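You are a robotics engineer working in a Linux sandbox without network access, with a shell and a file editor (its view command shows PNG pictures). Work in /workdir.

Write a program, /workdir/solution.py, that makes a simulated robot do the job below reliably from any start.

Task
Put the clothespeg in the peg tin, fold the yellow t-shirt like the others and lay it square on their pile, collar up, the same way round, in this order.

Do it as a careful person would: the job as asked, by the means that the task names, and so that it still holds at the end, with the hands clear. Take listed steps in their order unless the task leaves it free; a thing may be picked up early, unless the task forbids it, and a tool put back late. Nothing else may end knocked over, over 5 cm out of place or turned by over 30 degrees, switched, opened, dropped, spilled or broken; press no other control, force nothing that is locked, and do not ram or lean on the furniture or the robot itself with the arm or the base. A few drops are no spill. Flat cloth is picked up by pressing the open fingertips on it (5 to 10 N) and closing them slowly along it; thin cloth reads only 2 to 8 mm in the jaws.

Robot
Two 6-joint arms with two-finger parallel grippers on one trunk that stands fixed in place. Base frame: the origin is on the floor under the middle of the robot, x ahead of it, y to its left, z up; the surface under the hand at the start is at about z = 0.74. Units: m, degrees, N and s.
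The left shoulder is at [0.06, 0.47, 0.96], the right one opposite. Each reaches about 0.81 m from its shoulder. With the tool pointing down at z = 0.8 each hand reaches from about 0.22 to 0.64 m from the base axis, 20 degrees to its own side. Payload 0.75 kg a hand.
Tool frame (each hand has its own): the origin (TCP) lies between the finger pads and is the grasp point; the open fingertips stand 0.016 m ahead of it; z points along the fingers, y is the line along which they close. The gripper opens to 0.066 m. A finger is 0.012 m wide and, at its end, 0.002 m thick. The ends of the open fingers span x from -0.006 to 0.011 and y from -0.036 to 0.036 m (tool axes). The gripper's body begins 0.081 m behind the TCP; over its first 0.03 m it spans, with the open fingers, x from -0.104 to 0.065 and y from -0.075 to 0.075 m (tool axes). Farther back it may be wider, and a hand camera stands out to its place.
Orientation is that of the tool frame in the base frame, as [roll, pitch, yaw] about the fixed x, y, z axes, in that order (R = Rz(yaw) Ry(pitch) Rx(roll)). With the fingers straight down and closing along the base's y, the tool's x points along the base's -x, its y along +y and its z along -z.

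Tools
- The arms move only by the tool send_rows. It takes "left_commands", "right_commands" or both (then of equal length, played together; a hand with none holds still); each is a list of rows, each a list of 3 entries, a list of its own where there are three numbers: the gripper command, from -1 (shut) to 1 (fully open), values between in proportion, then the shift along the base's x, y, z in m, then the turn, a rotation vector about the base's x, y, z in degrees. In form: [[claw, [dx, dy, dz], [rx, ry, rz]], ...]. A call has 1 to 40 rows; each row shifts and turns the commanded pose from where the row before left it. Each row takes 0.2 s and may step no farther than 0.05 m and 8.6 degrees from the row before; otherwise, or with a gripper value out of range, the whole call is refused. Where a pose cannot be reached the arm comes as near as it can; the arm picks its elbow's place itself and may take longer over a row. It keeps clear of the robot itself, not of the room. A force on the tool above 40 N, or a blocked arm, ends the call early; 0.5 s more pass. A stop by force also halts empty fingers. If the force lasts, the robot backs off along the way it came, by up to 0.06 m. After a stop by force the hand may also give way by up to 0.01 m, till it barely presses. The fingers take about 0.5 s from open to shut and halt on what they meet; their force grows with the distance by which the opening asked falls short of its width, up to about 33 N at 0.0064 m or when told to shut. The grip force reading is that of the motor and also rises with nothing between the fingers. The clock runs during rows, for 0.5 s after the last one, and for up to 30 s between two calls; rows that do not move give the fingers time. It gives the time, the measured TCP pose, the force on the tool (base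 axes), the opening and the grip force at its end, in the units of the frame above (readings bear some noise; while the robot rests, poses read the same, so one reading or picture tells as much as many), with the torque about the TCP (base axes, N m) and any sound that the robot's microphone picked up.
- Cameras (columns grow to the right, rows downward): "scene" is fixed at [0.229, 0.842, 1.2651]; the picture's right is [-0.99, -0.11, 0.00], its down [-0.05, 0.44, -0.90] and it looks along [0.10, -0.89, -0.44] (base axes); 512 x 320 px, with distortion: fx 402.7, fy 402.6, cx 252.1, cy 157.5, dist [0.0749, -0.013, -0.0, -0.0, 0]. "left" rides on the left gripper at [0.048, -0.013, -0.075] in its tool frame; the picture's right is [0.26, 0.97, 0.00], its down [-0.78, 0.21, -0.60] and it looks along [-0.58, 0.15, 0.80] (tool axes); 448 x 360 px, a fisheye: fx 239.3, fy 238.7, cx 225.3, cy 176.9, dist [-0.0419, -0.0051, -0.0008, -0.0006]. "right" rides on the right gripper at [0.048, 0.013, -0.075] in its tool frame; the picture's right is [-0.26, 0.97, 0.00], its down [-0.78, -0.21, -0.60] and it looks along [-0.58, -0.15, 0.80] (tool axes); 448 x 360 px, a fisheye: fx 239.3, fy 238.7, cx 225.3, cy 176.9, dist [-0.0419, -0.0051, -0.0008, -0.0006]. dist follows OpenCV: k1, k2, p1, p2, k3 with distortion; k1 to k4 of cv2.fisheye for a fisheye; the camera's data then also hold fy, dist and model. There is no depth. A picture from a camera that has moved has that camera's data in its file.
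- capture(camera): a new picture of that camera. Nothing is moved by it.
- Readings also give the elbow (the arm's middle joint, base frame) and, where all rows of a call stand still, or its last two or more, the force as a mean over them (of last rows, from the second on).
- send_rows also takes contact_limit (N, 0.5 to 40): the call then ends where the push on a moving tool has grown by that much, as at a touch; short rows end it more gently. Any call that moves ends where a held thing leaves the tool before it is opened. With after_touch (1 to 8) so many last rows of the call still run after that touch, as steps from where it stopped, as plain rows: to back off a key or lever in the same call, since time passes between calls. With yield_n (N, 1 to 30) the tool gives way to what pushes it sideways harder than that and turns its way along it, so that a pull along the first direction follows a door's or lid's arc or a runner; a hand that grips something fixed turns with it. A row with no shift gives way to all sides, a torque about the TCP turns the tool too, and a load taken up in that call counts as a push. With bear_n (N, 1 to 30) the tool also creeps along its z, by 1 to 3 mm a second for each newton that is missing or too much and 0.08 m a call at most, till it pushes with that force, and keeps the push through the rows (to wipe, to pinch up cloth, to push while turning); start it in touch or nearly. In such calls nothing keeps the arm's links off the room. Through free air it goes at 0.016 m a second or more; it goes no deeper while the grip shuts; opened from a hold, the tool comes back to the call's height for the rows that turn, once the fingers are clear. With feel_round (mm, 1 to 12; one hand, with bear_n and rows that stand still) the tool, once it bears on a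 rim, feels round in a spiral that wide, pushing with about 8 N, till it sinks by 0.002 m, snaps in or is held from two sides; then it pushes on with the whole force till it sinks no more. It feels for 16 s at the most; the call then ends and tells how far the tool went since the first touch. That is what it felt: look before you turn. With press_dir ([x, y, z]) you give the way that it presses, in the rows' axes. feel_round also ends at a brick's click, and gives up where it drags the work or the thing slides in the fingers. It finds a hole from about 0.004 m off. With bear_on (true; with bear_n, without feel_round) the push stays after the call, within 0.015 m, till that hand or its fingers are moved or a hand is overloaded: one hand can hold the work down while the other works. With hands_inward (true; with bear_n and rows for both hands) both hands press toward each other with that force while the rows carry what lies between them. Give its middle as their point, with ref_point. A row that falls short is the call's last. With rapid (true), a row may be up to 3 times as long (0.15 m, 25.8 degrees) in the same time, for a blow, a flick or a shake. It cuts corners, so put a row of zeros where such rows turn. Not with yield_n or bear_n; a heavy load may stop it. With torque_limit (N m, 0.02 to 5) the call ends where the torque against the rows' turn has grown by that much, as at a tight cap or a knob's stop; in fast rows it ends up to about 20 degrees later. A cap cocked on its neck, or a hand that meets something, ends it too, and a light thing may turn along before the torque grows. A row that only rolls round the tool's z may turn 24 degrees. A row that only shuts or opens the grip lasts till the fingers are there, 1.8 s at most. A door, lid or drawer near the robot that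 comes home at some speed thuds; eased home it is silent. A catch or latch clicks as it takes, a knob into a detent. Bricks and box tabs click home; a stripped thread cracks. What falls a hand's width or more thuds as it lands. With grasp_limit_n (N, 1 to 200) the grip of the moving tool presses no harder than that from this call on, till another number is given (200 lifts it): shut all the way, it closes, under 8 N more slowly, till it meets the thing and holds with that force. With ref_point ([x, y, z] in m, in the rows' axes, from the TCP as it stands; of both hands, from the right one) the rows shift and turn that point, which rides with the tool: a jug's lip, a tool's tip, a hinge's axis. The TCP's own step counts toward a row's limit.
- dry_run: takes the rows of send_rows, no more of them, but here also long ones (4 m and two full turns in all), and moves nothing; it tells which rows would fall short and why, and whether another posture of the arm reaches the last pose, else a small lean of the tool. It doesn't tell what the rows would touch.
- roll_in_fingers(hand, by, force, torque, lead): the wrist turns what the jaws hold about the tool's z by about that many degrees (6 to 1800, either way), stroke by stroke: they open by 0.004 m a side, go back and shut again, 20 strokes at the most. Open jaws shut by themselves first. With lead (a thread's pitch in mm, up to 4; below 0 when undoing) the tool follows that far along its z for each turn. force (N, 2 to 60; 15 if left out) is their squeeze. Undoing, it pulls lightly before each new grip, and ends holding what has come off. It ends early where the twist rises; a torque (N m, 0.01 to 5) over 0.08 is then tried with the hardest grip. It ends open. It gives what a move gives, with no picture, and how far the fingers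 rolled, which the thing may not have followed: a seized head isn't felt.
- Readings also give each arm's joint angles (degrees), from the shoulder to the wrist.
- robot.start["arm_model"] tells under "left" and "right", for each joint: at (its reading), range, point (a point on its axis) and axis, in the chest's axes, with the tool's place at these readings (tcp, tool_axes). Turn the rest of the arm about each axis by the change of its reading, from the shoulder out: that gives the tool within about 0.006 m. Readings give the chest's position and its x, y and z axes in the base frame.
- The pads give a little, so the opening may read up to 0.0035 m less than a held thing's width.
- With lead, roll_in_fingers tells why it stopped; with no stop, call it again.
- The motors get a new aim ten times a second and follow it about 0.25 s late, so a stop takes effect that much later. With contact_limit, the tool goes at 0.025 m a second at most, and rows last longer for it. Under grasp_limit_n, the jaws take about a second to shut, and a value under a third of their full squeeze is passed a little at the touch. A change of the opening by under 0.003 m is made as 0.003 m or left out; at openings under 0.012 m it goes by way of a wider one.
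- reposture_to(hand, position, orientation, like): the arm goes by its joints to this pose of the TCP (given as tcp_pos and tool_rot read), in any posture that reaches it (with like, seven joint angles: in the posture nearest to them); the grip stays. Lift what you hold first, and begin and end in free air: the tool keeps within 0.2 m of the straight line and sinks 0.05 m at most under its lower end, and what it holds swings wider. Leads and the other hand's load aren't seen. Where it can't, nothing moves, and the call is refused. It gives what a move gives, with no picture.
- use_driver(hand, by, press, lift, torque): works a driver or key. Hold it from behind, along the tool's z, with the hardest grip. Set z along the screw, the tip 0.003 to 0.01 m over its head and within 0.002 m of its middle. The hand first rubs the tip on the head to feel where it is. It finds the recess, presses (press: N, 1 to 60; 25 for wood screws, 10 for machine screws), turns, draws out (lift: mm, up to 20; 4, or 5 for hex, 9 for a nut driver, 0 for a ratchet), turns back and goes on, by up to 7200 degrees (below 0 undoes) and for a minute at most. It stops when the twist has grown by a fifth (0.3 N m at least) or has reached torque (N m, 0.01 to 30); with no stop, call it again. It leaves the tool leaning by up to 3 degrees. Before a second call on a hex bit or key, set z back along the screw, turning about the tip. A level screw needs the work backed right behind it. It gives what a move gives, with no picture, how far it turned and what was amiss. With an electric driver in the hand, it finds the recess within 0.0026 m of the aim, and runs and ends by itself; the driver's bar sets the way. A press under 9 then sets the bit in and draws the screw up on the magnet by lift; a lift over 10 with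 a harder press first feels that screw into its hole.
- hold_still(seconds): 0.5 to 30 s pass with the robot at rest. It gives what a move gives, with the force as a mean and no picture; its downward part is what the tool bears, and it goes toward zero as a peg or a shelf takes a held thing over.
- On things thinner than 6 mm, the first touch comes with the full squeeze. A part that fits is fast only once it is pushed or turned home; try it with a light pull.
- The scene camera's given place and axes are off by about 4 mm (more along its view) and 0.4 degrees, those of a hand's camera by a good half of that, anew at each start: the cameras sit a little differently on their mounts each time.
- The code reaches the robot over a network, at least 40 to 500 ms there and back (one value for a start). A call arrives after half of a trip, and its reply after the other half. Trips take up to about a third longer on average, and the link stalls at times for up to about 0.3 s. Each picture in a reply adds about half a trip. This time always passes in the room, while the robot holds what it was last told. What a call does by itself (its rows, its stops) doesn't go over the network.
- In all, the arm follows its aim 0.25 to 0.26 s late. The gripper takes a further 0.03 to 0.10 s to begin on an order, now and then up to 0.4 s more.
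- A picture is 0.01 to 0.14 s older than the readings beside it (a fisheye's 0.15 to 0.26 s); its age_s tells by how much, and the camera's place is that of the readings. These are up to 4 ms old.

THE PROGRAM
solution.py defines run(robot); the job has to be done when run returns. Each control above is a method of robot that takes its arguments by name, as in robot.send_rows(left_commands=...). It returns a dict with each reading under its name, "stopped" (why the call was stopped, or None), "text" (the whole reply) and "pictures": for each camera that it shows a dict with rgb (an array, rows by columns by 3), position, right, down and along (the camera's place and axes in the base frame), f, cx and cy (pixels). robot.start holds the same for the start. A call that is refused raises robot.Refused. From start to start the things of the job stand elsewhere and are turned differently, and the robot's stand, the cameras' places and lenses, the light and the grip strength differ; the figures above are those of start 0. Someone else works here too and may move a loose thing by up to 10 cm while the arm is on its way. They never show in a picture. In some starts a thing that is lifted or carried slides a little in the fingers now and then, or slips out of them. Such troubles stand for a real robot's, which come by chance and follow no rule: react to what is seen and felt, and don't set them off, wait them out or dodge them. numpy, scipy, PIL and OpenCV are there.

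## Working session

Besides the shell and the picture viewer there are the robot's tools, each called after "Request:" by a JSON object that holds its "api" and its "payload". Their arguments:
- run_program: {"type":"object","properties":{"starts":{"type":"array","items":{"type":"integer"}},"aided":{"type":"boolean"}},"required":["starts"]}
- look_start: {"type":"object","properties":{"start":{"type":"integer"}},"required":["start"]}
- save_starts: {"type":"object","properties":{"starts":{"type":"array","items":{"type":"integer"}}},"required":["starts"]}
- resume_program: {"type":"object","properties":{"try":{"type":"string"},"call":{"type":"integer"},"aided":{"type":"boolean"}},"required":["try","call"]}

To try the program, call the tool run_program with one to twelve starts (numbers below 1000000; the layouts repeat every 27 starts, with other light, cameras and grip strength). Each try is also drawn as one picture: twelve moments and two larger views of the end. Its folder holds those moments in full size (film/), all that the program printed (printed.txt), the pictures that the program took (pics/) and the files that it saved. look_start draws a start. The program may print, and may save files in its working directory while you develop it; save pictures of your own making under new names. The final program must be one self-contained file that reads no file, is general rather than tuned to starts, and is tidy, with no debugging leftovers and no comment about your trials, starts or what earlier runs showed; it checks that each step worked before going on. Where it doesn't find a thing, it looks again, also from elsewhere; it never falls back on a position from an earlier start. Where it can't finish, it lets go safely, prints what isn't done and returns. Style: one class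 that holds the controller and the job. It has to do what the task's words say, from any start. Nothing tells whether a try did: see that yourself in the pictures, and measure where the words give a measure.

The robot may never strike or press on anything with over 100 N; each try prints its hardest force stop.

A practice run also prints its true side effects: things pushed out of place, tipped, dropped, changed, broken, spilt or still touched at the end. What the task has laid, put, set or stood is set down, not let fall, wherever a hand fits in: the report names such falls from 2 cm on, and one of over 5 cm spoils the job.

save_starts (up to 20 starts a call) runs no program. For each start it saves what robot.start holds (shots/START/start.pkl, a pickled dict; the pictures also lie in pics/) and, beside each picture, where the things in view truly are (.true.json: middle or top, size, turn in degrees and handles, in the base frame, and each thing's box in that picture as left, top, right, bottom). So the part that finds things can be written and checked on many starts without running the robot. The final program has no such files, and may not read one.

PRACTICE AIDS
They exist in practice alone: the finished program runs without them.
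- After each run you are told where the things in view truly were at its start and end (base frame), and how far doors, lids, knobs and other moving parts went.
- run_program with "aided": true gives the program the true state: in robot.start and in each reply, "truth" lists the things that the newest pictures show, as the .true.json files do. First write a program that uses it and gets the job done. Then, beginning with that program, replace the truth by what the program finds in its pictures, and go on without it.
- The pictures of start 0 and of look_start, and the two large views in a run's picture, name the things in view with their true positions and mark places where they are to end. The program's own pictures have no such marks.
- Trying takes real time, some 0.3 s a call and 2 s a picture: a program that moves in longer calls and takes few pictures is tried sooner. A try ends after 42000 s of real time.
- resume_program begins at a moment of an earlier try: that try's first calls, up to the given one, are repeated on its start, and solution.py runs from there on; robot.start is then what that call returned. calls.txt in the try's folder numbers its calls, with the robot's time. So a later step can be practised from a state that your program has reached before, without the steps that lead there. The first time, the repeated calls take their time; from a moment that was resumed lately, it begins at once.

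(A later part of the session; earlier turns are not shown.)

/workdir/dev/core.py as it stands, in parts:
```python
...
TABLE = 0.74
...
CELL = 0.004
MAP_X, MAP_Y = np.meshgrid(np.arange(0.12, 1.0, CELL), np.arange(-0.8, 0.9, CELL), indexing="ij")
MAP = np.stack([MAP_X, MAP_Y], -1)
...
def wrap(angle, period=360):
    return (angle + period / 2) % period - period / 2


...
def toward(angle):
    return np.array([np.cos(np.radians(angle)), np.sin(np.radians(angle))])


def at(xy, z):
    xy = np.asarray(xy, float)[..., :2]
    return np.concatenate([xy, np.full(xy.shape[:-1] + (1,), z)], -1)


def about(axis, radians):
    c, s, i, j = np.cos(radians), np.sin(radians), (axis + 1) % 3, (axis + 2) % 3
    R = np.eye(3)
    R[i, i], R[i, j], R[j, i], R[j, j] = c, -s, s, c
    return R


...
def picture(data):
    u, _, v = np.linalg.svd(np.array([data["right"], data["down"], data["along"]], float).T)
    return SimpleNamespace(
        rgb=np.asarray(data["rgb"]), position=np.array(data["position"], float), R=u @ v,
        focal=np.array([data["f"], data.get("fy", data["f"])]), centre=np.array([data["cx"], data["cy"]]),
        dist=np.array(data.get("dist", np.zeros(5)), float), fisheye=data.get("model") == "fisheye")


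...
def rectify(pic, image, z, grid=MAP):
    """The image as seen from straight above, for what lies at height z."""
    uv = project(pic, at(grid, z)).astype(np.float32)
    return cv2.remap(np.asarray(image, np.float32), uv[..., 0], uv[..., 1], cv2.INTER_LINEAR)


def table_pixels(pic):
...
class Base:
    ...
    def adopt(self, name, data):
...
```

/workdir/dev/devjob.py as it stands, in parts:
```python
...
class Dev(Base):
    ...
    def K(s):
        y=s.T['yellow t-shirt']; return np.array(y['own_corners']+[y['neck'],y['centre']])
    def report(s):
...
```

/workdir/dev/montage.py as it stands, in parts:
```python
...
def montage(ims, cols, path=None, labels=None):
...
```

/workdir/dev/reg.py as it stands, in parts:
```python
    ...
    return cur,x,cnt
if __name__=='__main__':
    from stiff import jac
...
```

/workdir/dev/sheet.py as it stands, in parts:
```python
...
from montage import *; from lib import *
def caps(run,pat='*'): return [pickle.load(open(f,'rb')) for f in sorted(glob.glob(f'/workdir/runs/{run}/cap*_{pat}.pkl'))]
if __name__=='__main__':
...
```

View /workdir/dev/out/m.png

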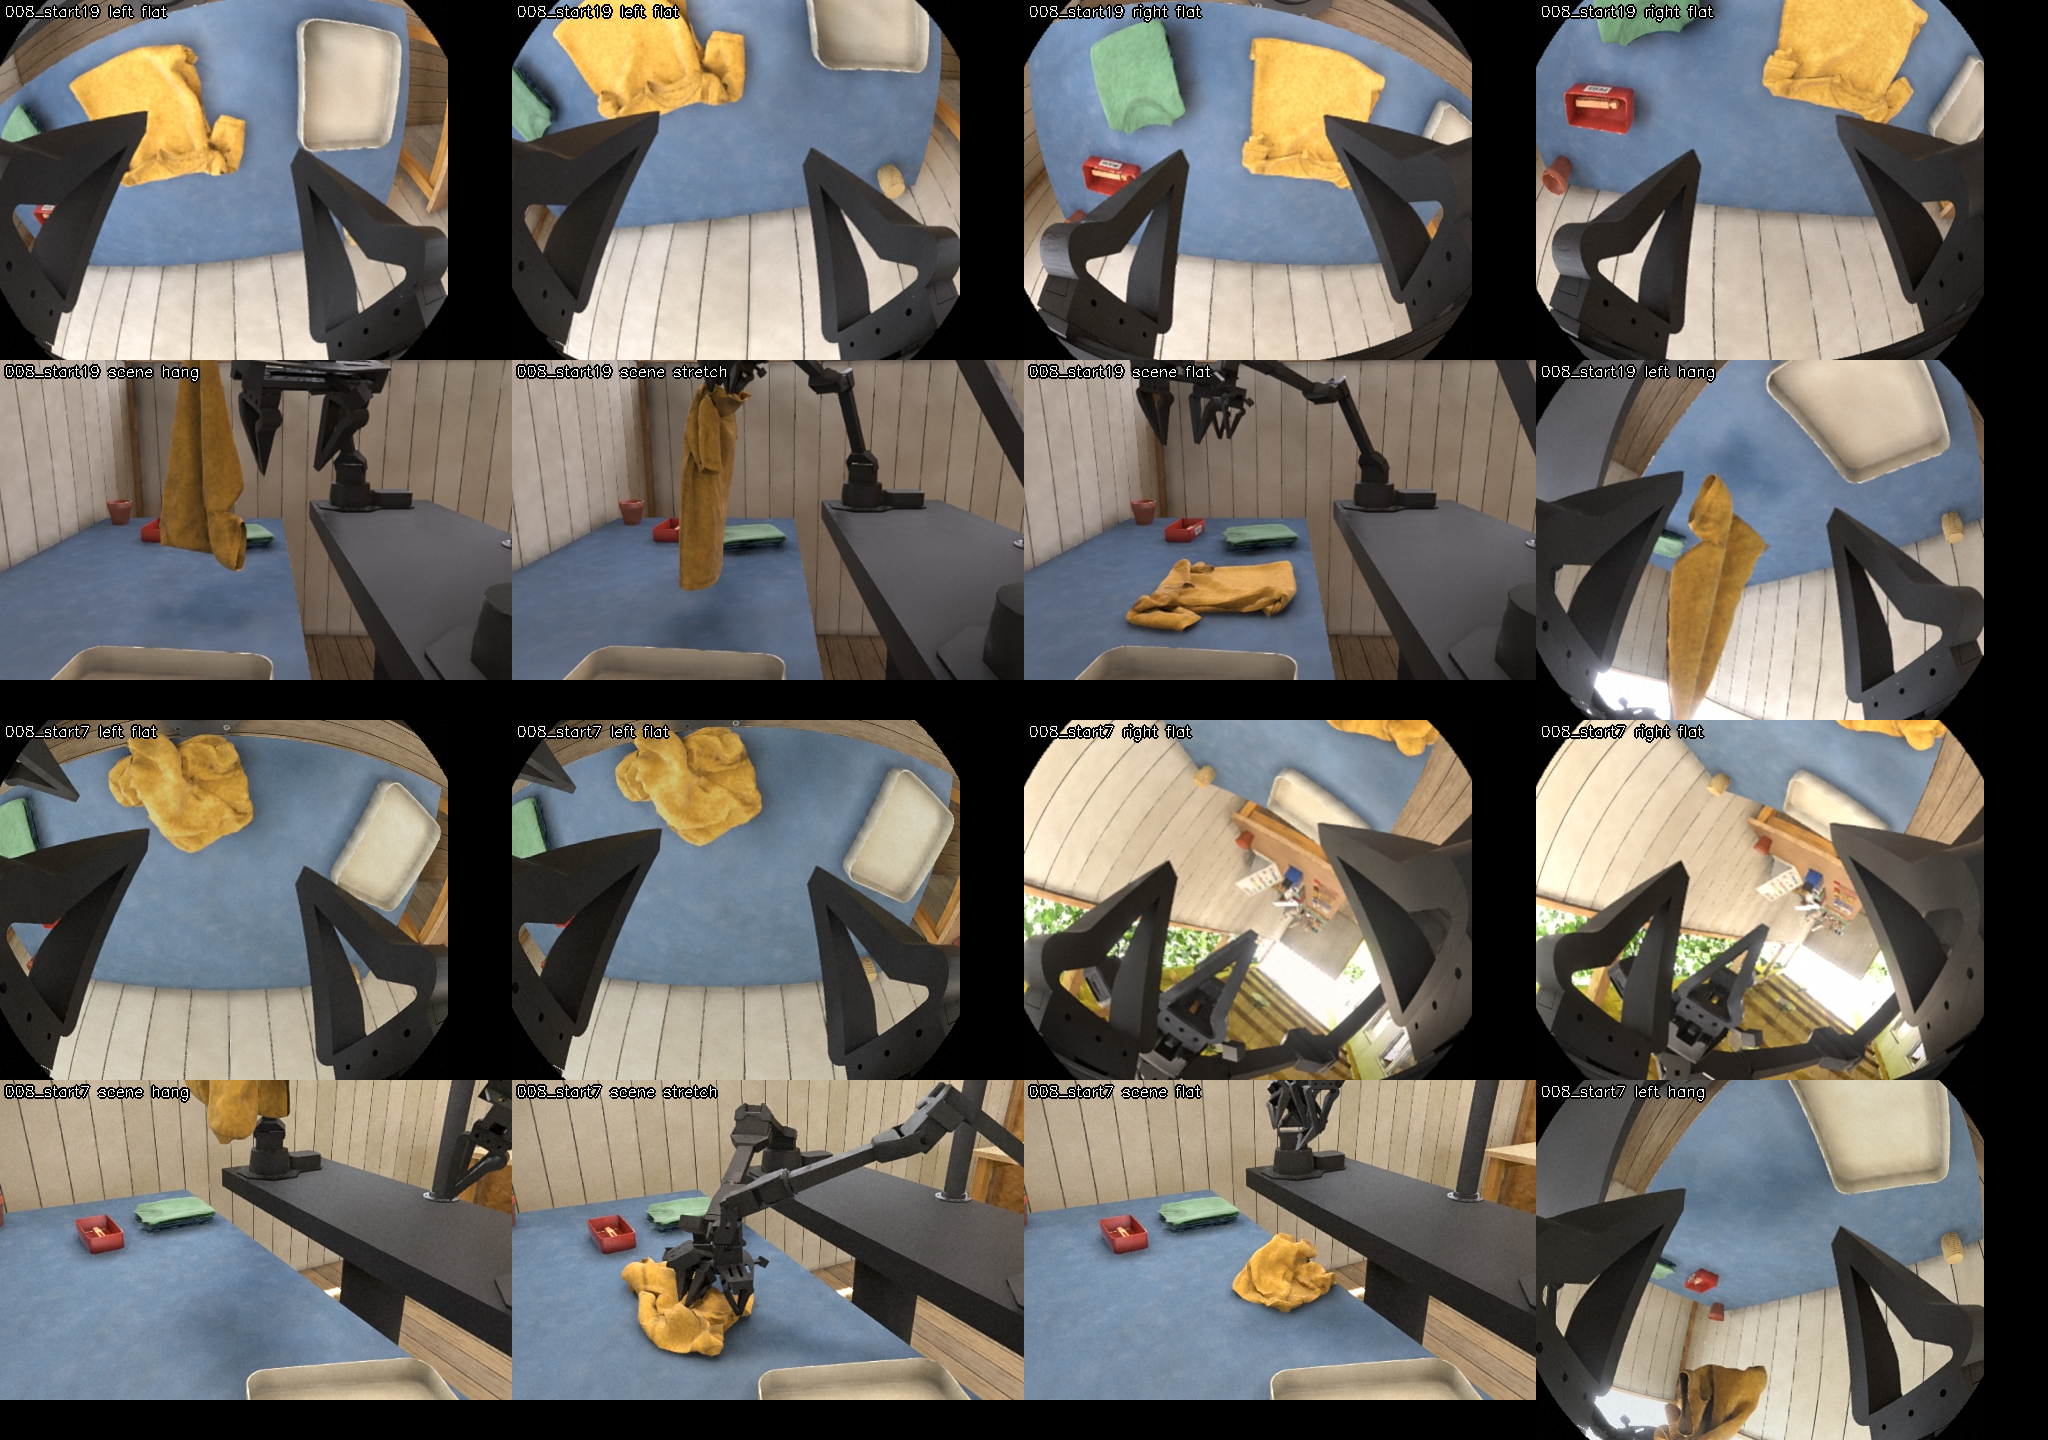

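```bash
cd /workdir; cat dev/montage.py; cat > dev/view.py <<'E'
import sys,glob,pickle; sys.path.insert(0,'/workdir/dev')
from core import *; from montage import montage
def load(f):
    d=pickle.load(open(f,'rb')); b=Base.__new__(Base); b.error=d['error']; b.mount=d['mount']
    p=b.adopt(d['cam'],d['pic']); p.truth=d['truth']; p.tag=d['tag']; p.n=int(f.split('cap')[-1][:3]); p.state=d['state']; return p
def groups(run,pat='*'):
    out=[]
    for f in sorted(glob.glob(f'/workdir/runs/{run}/cap*_{pat}.pkl')):
        p=load(f)
        if out and out[-1][-1].tag==p.tag and p.n-out[-1][-1].n<=2: out[-1].append(p)
        else: out.append([p])
    return out
def grid(x=(0.18,0.82),y=(-0.56,0.56),res=0.002):
    X,Y=np.meshgrid(np.arange(x[1],x[0],-res),np.arange(y[1],y[0],-res),indexing='ij'); return np.stack([X,Y],-1)
def mosaic(pics,G,z=0.745):
    num=0; den=1e-9
    for p in pics:
        rgb=p.rgb.astype(np.float32); ok=ndimage.binary_erosion(cv2.GaussianBlur(rgb,(0,0),1).max(2)>0.45*np.percentile(rgb.max(2),75),iterations=3)
        sat=(rgb.max(2)-rgb.min(2))/(rgb.max(2)+1); ok&=ndimage.binary_erosion((cv2.GaussianBlur(sat,(0,0),1)>0.15)|(rgb.max(2)>140),iterations=1)
        s=at(G,z)-p.position; r=np.linalg.norm(s,axis=-1)
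        w=(rectify(p,ok,z,G)>0.99)*((s@p.R[:,2])/r>0.3)*(-s[...,2]/r)**10/r**4
        num=num+rectify(p,rgb,z,G)*w[...,None]; den=den+w
    return (num/den[...,None]).astype(np.uint8)[...,::-1].copy()
def px(G,p): r=G[0,0,0]-G[1,0,0]; return (int(round((G[0,0,1]-p[1])/r)),int(round((G[0,0,0]-p[0])/r)))
def marks(im,G,T):
    for x in np.arange(0.2,0.9,0.1):
        for y in np.arange(-0.6,0.7,0.1): cv2.circle(im,px(G,(x,y)),2 if abs(y)<0.01 or abs(x-0.5)<0.01 else 1,(255,255,255),-1)
    if T and 'yellow t-shirt' in T and 'own_corners' in T['yellow t-shirt']:
        s=T['yellow t-shirt']
        for k,p in enumerate(s['own_corners']+[s['neck']]): cv2.circle(im,px(G,p),2,(255,0,255),-1); cv2.putText(im,str(k),px(G,p),0,0.45,(0,0,0),1)
    return im
if __name__=='__main__':
    cols=int(sys.argv[1]); ims=[]; lab=[]; G=grid(*eval(sys.argv[4])) if len(sys.argv)>4 else grid()
    for run in sys.argv[2].split(','):
        gs=sorted([g for pat in sys.argv[3].split(',') for g in groups(run,pat)],key=lambda g:g[0].n)
        for g in gs: ims.append(marks(mosaic(g,G),G,g[-1].truth)); lab.append(f"{run} {g[0].tag} {g[-1].n}")
    montage(ims,cols,'/workdir/dev/out/m.png',lab)
E
python3 dev/view.py 2 008_start19,008_start21 diag "(0.25,0.75),(-0.3,0.38),0.0008"
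```

```text
import cv2, numpy as np, sys
def montage(ims, cols, path=None, labels=None):
    h=max(i.shape[0] for i in ims); w=max(i.shape[1] for i in ims)
    rows=(len(ims)+cols-1)//cols
    M=np.zeros((rows*h,cols*w,3),np.uint8)
    for k,i in enumerate(ims):
        i=i.copy()
        if i.ndim==2: i=cv2.cvtColor(i,cv2.COLOR_GRAY2BGR)
        if labels is not None:
            cv2.putText(i,str(labels[k]),(4,16),cv2.FONT_HERSHEY_SIMPLEX,0.5,(0,0,0),3); cv2.putText(i,str(labels[k]),(4,16),cv2.FONT_HERSHEY_SIMPLEX,0.5,(255,255,255),1)
        M[k//cols*h:k//cols*h+i.shape[0],k%cols*w:k%cols*w+i.shape[1]]=i
    if path: cv2.imwrite(path,M)
    return M
```

View /workdir/dev/out/m.png

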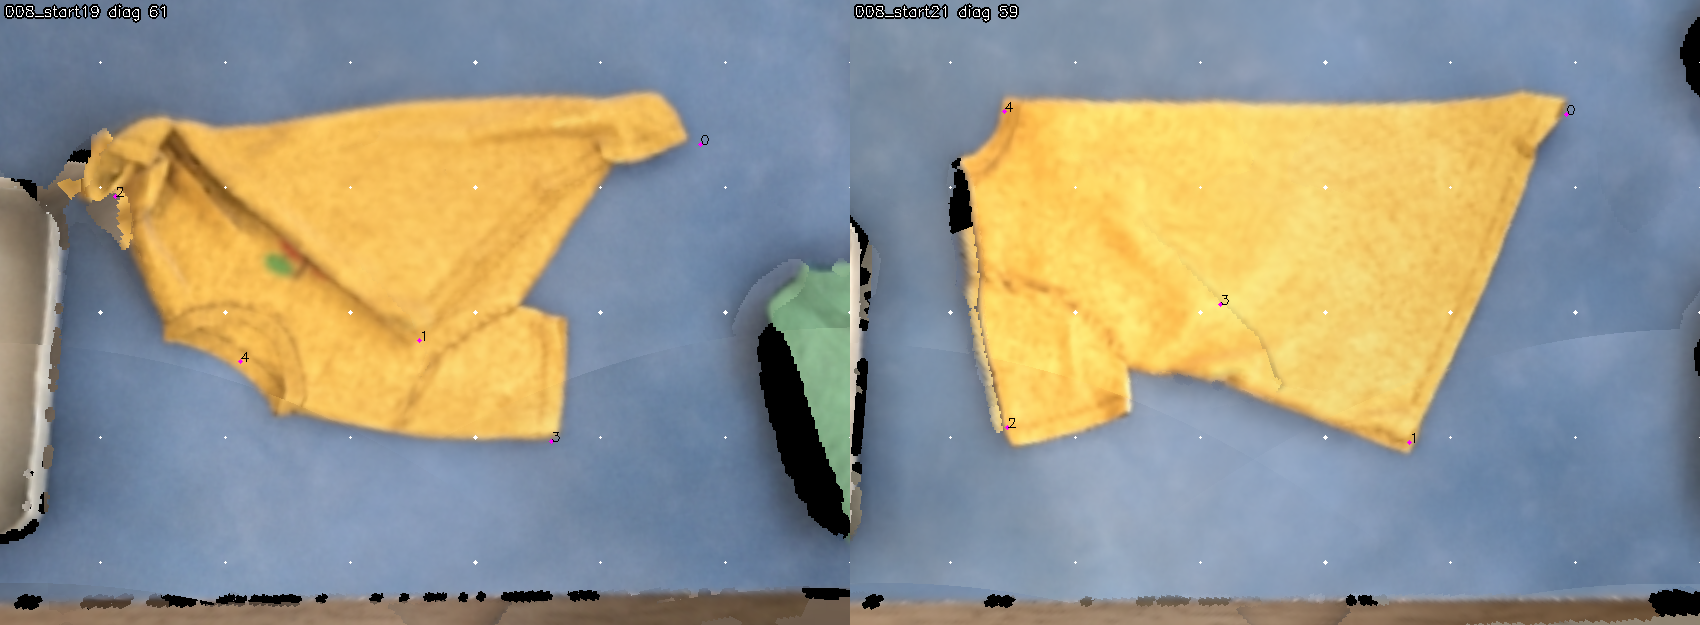

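```bash
cd /workdir; python3 dev/view.py 3 008_start19,008_start7,008_start21 strip1,strip2 "(0.25,0.68),(-0.28,0.38),0.0011"; grep -h heap runs/00[67]*/printed.txt | cut -c1-200 | head -20
```

```text
(no output)
```

View /workdir/dev/out/m.png

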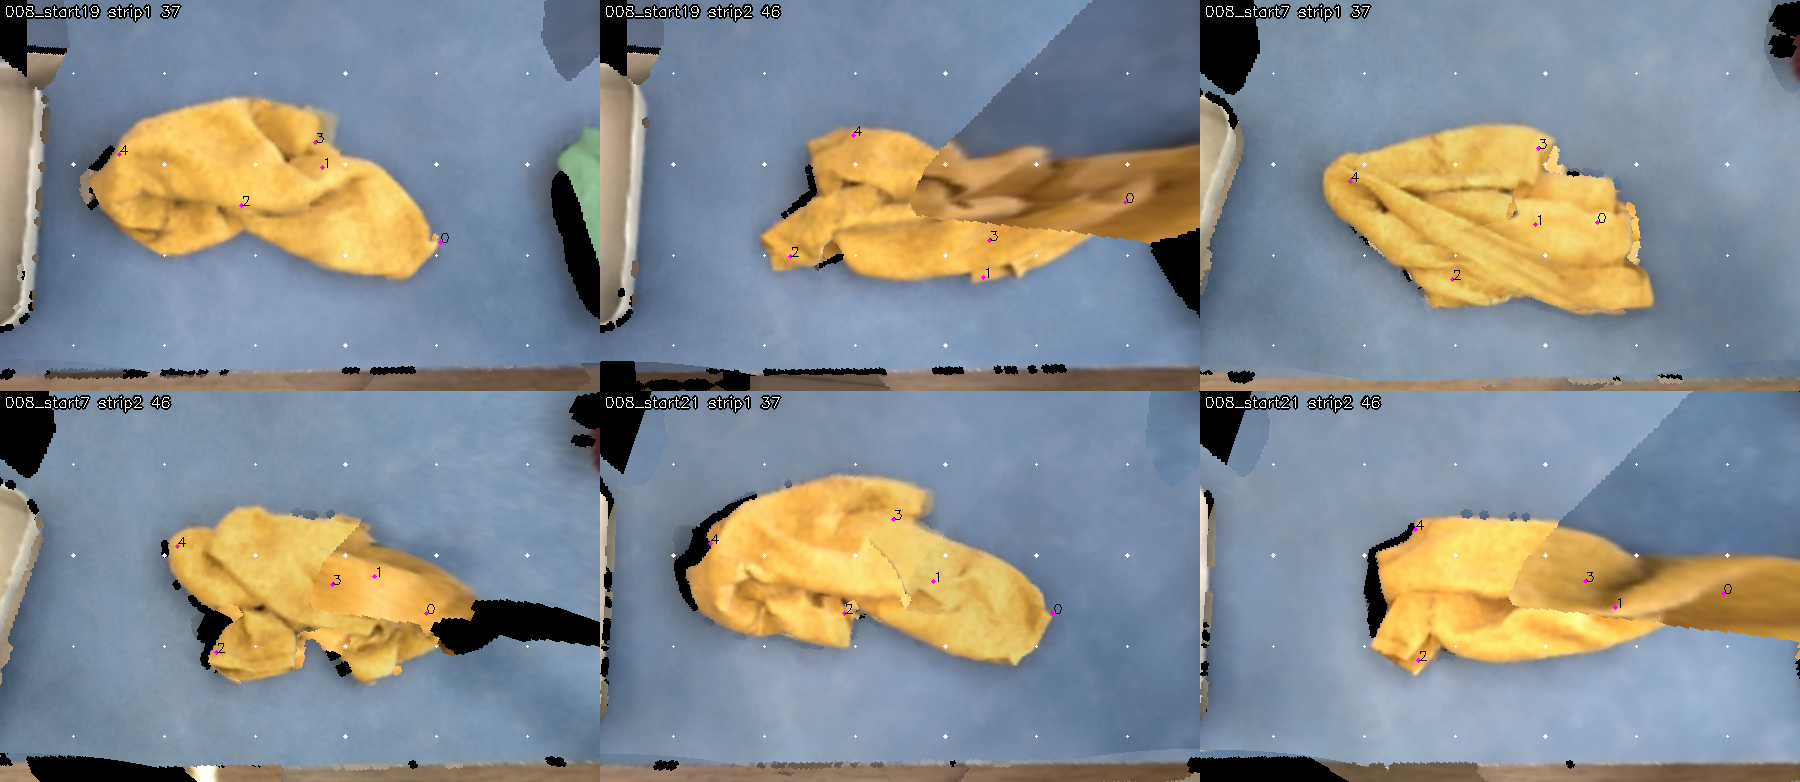

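```bash
cd /workdir; ls shots/0 shots/0/pics; python3 - <<'E'
import json,glob,numpy as np
def rz(a): a=np.radians(a); return np.array([[np.cos(a),-np.sin(a)],[np.sin(a),np.cos(a)]])
rows=[]
for k in range(27):
    T={}
    for f in glob.glob(f'shots/{k}/**/*.true.json',recursive=True):
        j=json.load(open(f)); j=j if isinstance(j,list) else j.get('things',j)
        for t in j: T[t['name']]=t
    if k==0: print(T.keys()); print(T['yellow t-shirt']); print(T['folded green t-shirt'])
    def box(n):
        t=T.get(n)
        if not t: return np.full((4,2),np.nan)
        c=np.array(t.get('centre',t.get('top')))[:2]
        return np.array([c+rz(t['yaw'])@(np.array(t['size'][:2])*[a,b]/2) for a,b in((1,1),(1,-1),(-1,-1),(-1,1))])
    P,N,R=box('folded green t-shirt'),box('peg tin'),box('washing tray')
    rows.append((P[:,1].max(),k,P[:,0].min(),P[:,0].max(),N[:,1].max(),N[:,0].min(),R[:,1].min(),R[:,1].max(),R[:,0].min(),R[:,0].max()))
for r in sorted(rows): print('pile ymax %.2f k%2d x %.2f-%.2f | tin ymax %.2f xmin %.2f | tray y %.2f..%.2f x %.2f..%.2f'%r)
E
```

```text
shots/0:
pics
start.pkl

shots/0/pics:
000_left.json
000_left.png
000_left.true.json
000_right.json
000_right.png
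000_right.true.json
000_scene.json
000_scene.png
000_scene.true.json
dict_keys(['clothespeg', 'yellow t-shirt', 'washing tray', 'folded green t-shirt', 'folded blue t-shirt'])
{'name': 'yellow t-shirt', 'centre': [0.44, 0.342, 0.777], 'corners': [[0.433, 0.452, 0.748], [0.34, 0.378, 0.746], [0.379, 0.266, 0.747], [0.537, 0.31, 0.784]], 'top_z': 0.85, 'own_corners': [[0.42, 0.326, 0.745], [0.442, 0.374, 0.746], [0.43, 0.432, 0.745], [0.476, 0.283, 0.745]], 'lies_open': 0.18, 'neck': [0.444, 0.368, 0.813], 'box': [155, 72, 276, 184]}
{'name': 'folded green t-shirt', 'centre': [0.425, -0.335, 0.771], 'size': [0.189, 0.229, 0.021], 'yaw': -91.0, 'tilt': 0, 'foot_top_z': [0.761, 0.782], 'box': [-26, 107, -16, 136]}
pile ymax -0.28 k 1 x 0.31-0.60 | tin ymax nan xmin nan | tray y 0.20..0.46 x 0.34..0.64
pile ymax -0.24 k 0 x 0.31-0.54 | tin ymax nan xmin nan | tray y 0.20..0.50 x 0.28..0.60
pile ymax -0.16 k 2 x 0.24-0.52 | tin ymax nan xmin nan | tray y 0.39..0.64 x 0.27..0.56
pile ymax nan k 3 x nan-nan | tin ymax nan xmin nan | tray y 0.16..0.40 x 0.41..0.69
pile ymax nan k 4 x nan-nan | tin ymax nan xmin nan | tray y 0.18..0.44 x 0.33..0.62
pile ymax -0.36 k12 x 0.25-0.49 | tin ymax nan xmin nan | tray y 0.18..0.42 x 0.28..0.55
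pile ymax -0.34 k23 x 0.30-0.54 | tin ymax nan xmin nan | tray y 0.17..0.47 x 0.30..0.63
pile ymax -0.33 k16 x 0.28-0.54 | tin ymax nan xmin nan | tray y 0.14..0.42 x 0.29..0.60
pile ymax -0.33 k 7 x 0.30-0.53 | tin ymax nan xmin nan | tray y 0.19..0.49 x 0.30..0.63
pile ymax -0.30 k21 x 0.30-0.54 | tin ymax nan xmin nan | tray y 0.25..0.48 x 0.31..0.59
pile ymax -0.26 k 5 x 0.30-0.55 | tin ymax nan xmin nan | tray y 0.20..0.43 x 0.26..0.54
pile ymax -0.23 k 8 x 0.40-0.63 | tin ymax nan xmin nan | tray y 0.28..0.57 x 0.41..0.73
pile ymax -0.20 k25 x 0.31-0.60 | tin ymax nan xmin nan | tray y 0.25..0.51 x 0.26..0.55
pile ymax -0.17 k10 x 0.33-0.63 | tin ymax nan xmin nan | tray y 0.21..0.46 x 0.29..0.58
pile ymax -0.15 k 6 x 0.31-0.55 | tin ymax nan xmin nan | tray y 0.27..0.55 x 0.31..0.62
pile ymax nan k 9 x nan-nan | tin ymax nan xmin nan | tray y 0.09..0.41 x 0.26..0.60
pile ymax nan k11 x nan-nan | tin ymax nan xmin nan | tray y 0.15..0.43 x 0.39..0.70
pile ymax nan k13 x nan-nan | tin ymax nan xmin nan | tray y 0.26..0.53 x 0.28..0.58
pile ymax nan k14 x nan-nan | tin ymax nan xmin nan | tray y 0.16..0.40 x 0.26..0.54
pile ymax -0.22 k19 x 0.30-0.57 | tin ymax nan xmin nan | tray y 0.20..0.44 x 0.32..0.60
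pile ymax -0.22 k18 x 0.26-0.52 | tin ymax nan xmin nan | tray y 0.28..0.53 x 0.26..0.55
pile ymax -0.20 k15 x 0.30-0.56 | tin ymax nan xmin nan | tray y 0.18..0.47 x 0.32..0.64
pile ymax -0.18 k17 x 0.29-0.53 | tin ymax nan xmin nan | tray y 0.31..0.56 x 0.29..0.58
pile ymax -0.14 k20 x 0.32-0.56 | tin ymax nan xmin nan | tray y 0.29..0.58 x 0.32..0.64
pile ymax -0.13 k22 x 0.29-0.53 | tin ymax nan xmin nan | tray y 0.24..0.50 x 0.30..0.59
pile ymax nan k24 x nan-nan | tin ymax nan xmin nan | tray y 0.07..0.33 x 0.27..0.56
pile ymax nan k26 x nan-nan | tin ymax nan xmin nan | tray y 0.19..0.43 x 0.29..0.57
```

```bash
cd /workdir; python3 - <<'E'
import sys; sys.path.insert(0,'dev')
from view import *
import json
ims=[];lab=[]
def chroma(rgb):
    rgb=cv2.GaussianBlur(rgb.astype(np.float32),(0,0),0.8)+3
    return np.log(rgb[...,0]/rgb[...,2]), np.log(rgb[...,1]/np.sqrt(rgb[...,0]*rgb[...,2])), rgb.max(2)
H=np.zeros((400,700,3))
for k in range(27):
    S=pickle.load(open(f'shots/{k}/start.pkl','rb'))
    for n,d in S['pictures'].items():
        p=picture(d); a,b,v=chroma(p.rgb); t=table_pixels(p)
        if t.sum()<500: continue
        a0,b0=np.median(a[t]),np.median(b[t]); m=v>0.5*np.median(v[t])
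        if k<9: print(k,n,'table a %.2f b %.2f v %.0f'%(a0,b0,np.median(v[t])))
        i=np.clip(((0.8-(b-b0))*250).astype(int),0,399)[m]; j=np.clip(((a-a0+0.5)*200).astype(int),0,699)[m]
        np.add.at(H,(i,j),np.c_[p.rgb[m][:,::-1]/p.rgb[m].max(1,keepdims=True)])
n=H.max(2,keepdims=True); im=(H/(n+1e-9)*np.clip(np.log1p(n)/6,0,1)*255).astype(np.uint8)
for a in np.arange(0,3,0.5): cv2.putText(im,'%.1f'%a,(int((a+0.5)*200),395),0,0.4,(255,255,255)); cv2.line(im,(int((a+0.5)*200),0),(int((a+0.5)*200),400),(60,60,60))
for b in np.arange(-0.6,0.8,0.2): cv2.putText(im,'%.1f'%b,(0,int((0.8-b)*250)),0,0.4,(255,255,255)); cv2.line(im,(0,int((0.8-b)*250)),(700,int((0.8-b)*250)),(60,60,60))
cv2.imwrite('dev/out/m.png',cv2.resize(im,None,fx=1.5,fy=1.5))
E
```

```text
0 scene table a -0.31 b -0.00 v 145
0 right table a -0.33 b 0.00 v 174
0 left table a -0.30 b -0.00 v 171
1 scene table a -0.29 b 0.01 v 109
1 right table a -0.25 b 0.01 v 142
1 left table a -0.40 b 0.05 v 152
2 scene table a -0.22 b 0.01 v 118
2 right table a -0.26 b 0.00 v 177
2 left table a -0.25 b 0.01 v 131
3 scene table a -0.26 b -0.00 v 139
3 right table a -0.21 b -0.00 v 176
3 left table a -0.30 b -0.01 v 138
4 scene table a -0.40 b 0.01 v 161
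4 right table a -0.33 b 0.00 v 199
4 left table a -0.29 b -0.01 v 189
5 scene table a -0.22 b 0.01 v 146
5 right table a -0.22 b 0.01 v 182
5 left table a -0.24 b 0.02 v 172
6 scene table a -0.21 b -0.00 v 136
6 right table a -0.26 b 0.01 v 170
6 left table a -0.29 b 0.01 v 184
7 scene table a -0.30 b 0.01 v 172
7 right table a -0.23 b 0.01 v 161
7 left table a -0.28 b 0.01 v 156
8 scene table a -0.22 b 0.02 v 99
8 right table a -0.25 b 0.02 v 173
8 left table a -0.19 b 0.01 v 150
```

View /workdir/dev/out/m.png

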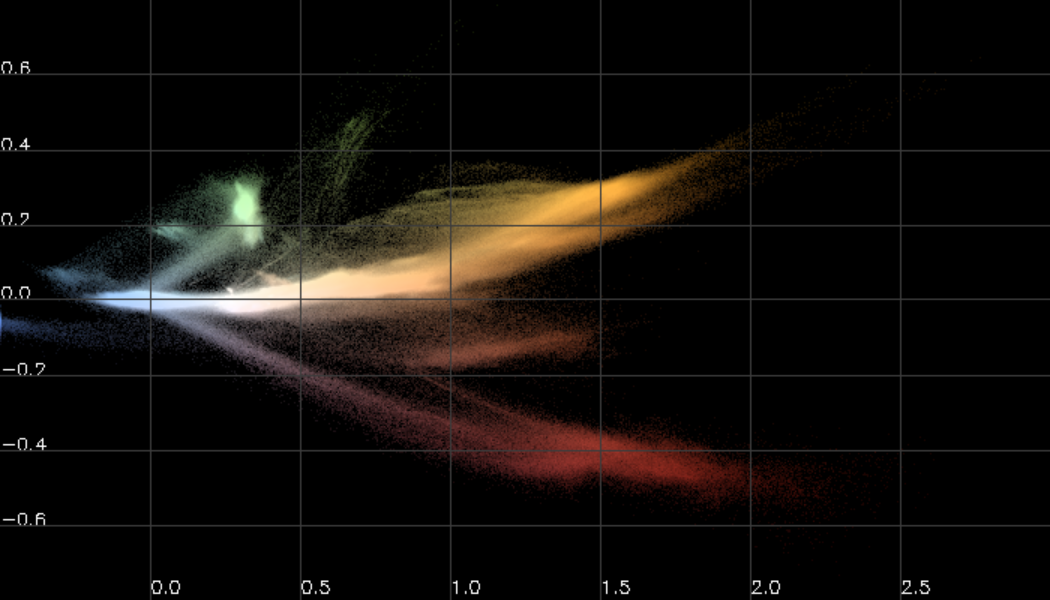

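```bash
cd /workdir; cat > dev/see.py <<'E'
from core import *

HALF_SHIRT = np.array([[0.407, 0], [0.42, 0.06], [0.379, 0.14], [0.305, 0.25], [0.225, 0.2], [0.24, 0.153], [0, 0.146]])
SHIRT = np.concatenate([HALF_SHIRT, HALF_SHIRT[:0:-1] * [1, -1]])


def colours(pic):
    """Sort a picture's pixels by their tint against the table's."""
    rgb = cv2.GaussianBlur(pic.rgb.astype(np.float32), (0, 0), 0.7) + 3
    warm, green = np.log(rgb[..., 0] / rgb[..., 2]), np.log(rgb[..., 1] / np.sqrt(rgb[..., 0] * rgb[..., 2]))
    table = table_pixels(pic)
    table = table if table.sum() > 500 else np.ones_like(table)
    warm, green = warm - min(np.median(warm[table]), -0.2), green - np.clip(np.median(green[table]), -0.03, 0.05)
    light = rgb.max(2) / np.median(rgb.max(2)[table])
    red = (warm > 0.6) & (green < -0.22)
    core = (warm > 1.15) & (green > 0.13) & (light > 0.3)
    yellow = ndimage.binary_dilation(core, iterations=3) & (warm > 0.8) & (green > 0.05)
    dark = (light < 0.62) & (abs(warm - 0.35) < 0.25) & (abs(green) < 0.1) | (light < 0.2)
    dark = ndimage.binary_dilation(ndimage.binary_opening(dark, iterations=2), iterations=3)
    return {"yellow": yellow, "red": red, "green": (green > 0.13) & (abs(warm - 0.35) < 0.25) & (light > 0.4),
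            "table": (warm < 0.17) & (abs(green) < 0.08) & (light > 0.3),
            "pale": (warm > 0.28) & (warm < 1.2) & (abs(green - 0.04) < 0.11) & (light > 0.6) & ~yellow, "clear": ~dark}


def survey(pics, colour, z):
    """The share of the views that see this colour at each place of the map, and the views' weight there."""
    votes, weights = 0, 1e-9
    for pic in pics:
        if not hasattr(pic, "colours"):
            pic.colours = colours(pic)
        sight = at(MAP, z) - pic.position
        distance = np.linalg.norm(sight, axis=-1)
        weight = (rectify(pic, pic.colours["clear"], z) > 0.99) * (sight @ pic.R[:, 2] > 0.3 * distance)
        weight = weight * (sight[..., 2] / distance)**6 * (0.4 / distance)**2
        votes, weights = votes + weight * rectify(pic, pic.colours[colour], z), weights + weight
    return votes / weights, weights


def largest(mask):
    labels, count = ndimage.label(mask)
    return labels == 1 + np.argmax(np.bincount(labels.ravel(), minlength=2)[1:])


def placed(points, origin, angle):
    return np.asarray(points) @ about(2, np.radians(angle))[:2, :2].T + origin


def painted(polygon):
    image = np.zeros(MAP_X.shape, np.uint8)
    cv2.fillPoly(image, [np.round((polygon - MAP[0, 0])[:, ::-1] / CELL * 16).astype(np.int32)], 1, shift=4)
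    return image > 0


def shirt_mask(pics, z=TABLE + 0.006):
    share, _ = survey(pics, "yellow", z)
    return ndimage.binary_fill_holes(largest(ndimage.binary_opening((share > 0.5) & (MAP_X > 0.19) & (MAP_X < 0.85))))


def rim(mask):
    contour = max(cv2.findContours(mask.astype(np.uint8), cv2.RETR_EXTERNAL, cv2.CHAIN_APPROX_NONE)[0], key=len)[:, 0]
    return MAP[contour[:, 1], contour[:, 0]]


def dense(polygon, step=0.006):
    return np.concatenate([np.linspace(a, b, max(1, int(np.linalg.norm(b - a) / step)), endpoint=False)
                           for a, b in zip(polygon, np.roll(polygon, -1, 0))])


def lookup(field, points):
    return ndimage.map_coordinates(field, np.moveaxis((points - MAP[0, 0]) / CELL, -1, 0), order=1, mode="nearest")


def depth_in(mask):
    return (ndimage.distance_transform_edt(mask) - ndimage.distance_transform_edt(~mask) - mask + 0.5) * CELL


def fit_shirt(mask):
    """Lay the flat shirt's outline on a silhouette; give its origin, angle and overlap."""
    depth, outline, middle, best = depth_in(mask), dense(SHIRT), MAP[mask].mean(0), None
    for angle in range(0, 360, 20):
        x = np.r_[middle - toward(angle) * 0.22, angle]
        for scale in (0.02, 0.005):
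            x = least_squares(lambda x: lookup(depth, placed(outline, x[:2], x[2])), x, loss="cauchy", f_scale=scale,
                              x_scale=[0.01, 0.01, 3], diff_step=1e-3, max_nfev=15).x
        shape = painted(placed(SHIRT, x[:2], x[2]))
        score = (shape & mask).sum() / (shape | mask).sum() + np.mean(abs(lookup(depth, placed(outline, x[:2], x[2]))) < 0.008)
        if best is None or score > best[0]:
            best = (score, x[:2], wrap(x[2]), (shape & mask).sum() / (shape | mask).sum())
    return best[1:]
E
python3 - <<'E'
import sys,time; sys.path.insert(0,'/workdir/dev')
from view import *; from see import *
G=grid(); ims=[]
for run in('008_start19','008_start21','008_start7'):
    for g in groups(run,'diag')+groups(run,'flat')[:1]+groups(run,'strip1'):
        t=time.time(); m=shirt_mask(g); o,a,iou=fit_shirt(m); im=mosaic(g,G); print(run,g[0].tag,o.round(3),round(a),round(iou,2),'area %.4f'%(m.sum()*CELL**2),round(time.time()-t,1))
        cv2.polylines(im,[np.array([px(G,p) for p in rim(m)])],True,(0,0,255)); cv2.polylines(im,[np.array([px(G,p) for p in placed(SHIRT,o,a)])],True,(0,255,0)); ims.append(im)
print(cv2.contourArea(SHIRT.astype(np.float32)))
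montage(ims,3,'/workdir/dev/out/m.png')
E
```

```text
008_start19 diag [ 0.791 -0.045] 145 0.59 area 0.0866 0.6
008_start19 flat [ 0.481 -0.106] 94 0.57 area 0.0819 0.6
008_start19 strip1 [0.157 0.135] -14 0.32 area 0.0455 0.4
008_start21 diag [0.268 0.095] 28 0.34 area 0.0486 0.5
008_start21 strip1 [0.571 0.163] -157 0.27 area 0.0417 0.4
008_start7 diag [0.463 0.98 ] 0 0.48 area 0.0304 0.6
008_start7 flat [ 0.411 -0.047] 136 0.35 area 0.0426 0.6
008_start7 strip1 [0.332 0.309] -78 0.3 area 0.0422 0.4
0.13874500038206583
```

View /workdir/dev/out/m.png

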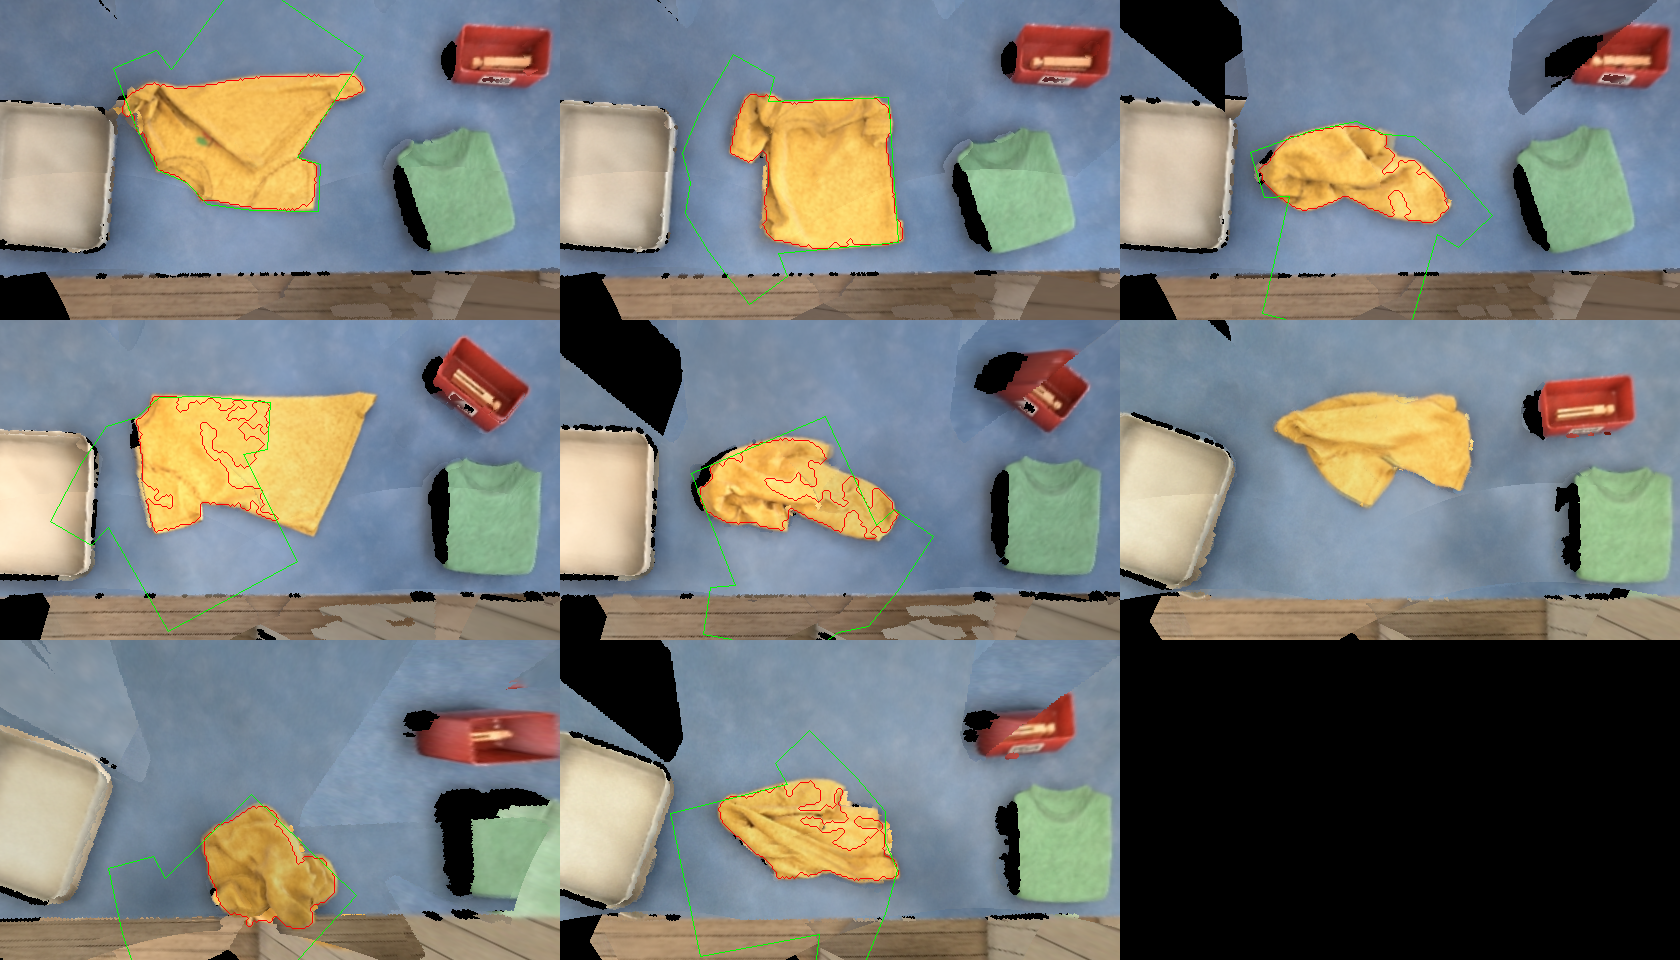

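```bash
cd /workdir; python3 - <<'E'
import re
s=open('dev/see.py').read()
s=s.replace('core = (warm > 1.15) & (green > 0.13) & (light > 0.3)','core = (warm > 0.78) & (green > np.maximum(0.125, 0.11 * warm)) & (light > 0.3)')
s=s.replace('& (warm > 0.8) & (green > 0.05)','& (warm > 0.66) & (green > 0.07)')
open('dev/see.py','w').write(s)
E
cat > dev/t.py <<'E'
import sys,time; sys.path.insert(0,'/workdir/dev')
from view import *; from see import *
for run in('008_start19','008_start21','008_start7'):
    for g in groups(run,'diag'):
        m=shirt_mask(g); inner=ndimage.binary_erosion(m,iterations=4)
        for p in g:
            rgb=cv2.GaussianBlur(p.rgb.astype(np.float32),(0,0),0.7)+3; t=table_pixels(p)
            w=np.log(rgb[...,0]/rgb[...,2]); gr=np.log(rgb[...,1]/np.sqrt(rgb[...,0]*rgb[...,2]))
            w0,g0=np.median(w[t]),np.median(gr[t]); k=inner&(rectify(p,p.colours['clear'],0.745)>0.99)
            print(run,p.name,'%.2f %.2f'%(w0,g0),np.percentile(rectify(p,w-w0,0.745)[k],[2,10,50,90]).round(2),np.percentile(rectify(p,gr-g0,0.745)[k],[2,10,50,90]).round(2),'%.2f'%rectify(p,p.colours['yellow'],0.745)[k].mean())
        print('area',m.sum()*CELL**2,fit_shirt(m))
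E
python3 dev/t.py
```

```text
008_start19 left -0.35 -0.01 [1.16 1.25 1.36 1.47] [0.18 0.22 0.26 0.28] 1.00
008_start19 right -0.34 -0.01 [1.1  1.18 1.27 1.38] [0.21 0.23 0.24 0.26] 1.00
008_start19 left -0.35 -0.01 [1.18 1.25 1.35 1.45] [0.19 0.24 0.26 0.28] 1.00
008_start19 right -0.34 -0.01 [1.09 1.2  1.29 1.39] [0.17 0.22 0.24 0.26] 1.00
008_start19 scene -0.32 -0.03 [1.   1.08 1.18 1.53] [0.08 0.13 0.16 0.24] 0.98
area 0.087152 (array([ 0.78929796, -0.04675614]), np.float64(144.50172909122296), np.float64(0.5925183700734803))
008_start21 left -0.27 -0.00 [0.69 1.02 1.15 1.31] [-0.03  0.23  0.26  0.27] 0.97
008_start21 right -0.35 -0.01 [1.02 1.06 1.14 1.22] [0.21 0.22 0.23 0.24] 1.00
008_start21 left -0.27 -0.00 [0.87 0.95 1.1  1.27] [0.23 0.26 0.29 0.3 ] 1.00
008_start21 right -0.36 -0.01 [0.95 1.05 1.15 1.25] [0.15 0.21 0.23 0.24] 0.98
008_start21 scene -0.39 -0.00 [1.08 1.15 1.23 1.4 ] [0.15 0.17 0.19 0.24] 1.00
area 0.102064 (array([ 0.51780588, -0.12450858]), np.float64(68.51819203438535), np.float64(0.707514321015388))
008_start7 left -0.28 0.01 [0.86 0.93 1.08 1.36] [0.19 0.21 0.23 0.26] 1.00
008_start7 right -0.22 0.01 [0.9  0.96 1.12 1.32] [0.2  0.21 0.24 0.26] 1.00
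008_start7 left -0.28 0.01 [0.89 0.95 1.08 1.35] [0.18 0.2  0.23 0.25] 1.00
008_start7 right -0.22 0.01 [0.89 0.94 1.07 1.29] [0.19 0.21 0.23 0.25] 1.00
008_start7 scene -0.30 0.00 [0.99 1.07 1.24 1.37] [0.15 0.18 0.22 0.26] 1.00
area 0.058224 (array([0.26979367, 0.06447416]), np.float64(-11.493703846937251), np.float64(0.4078382651908742))
```

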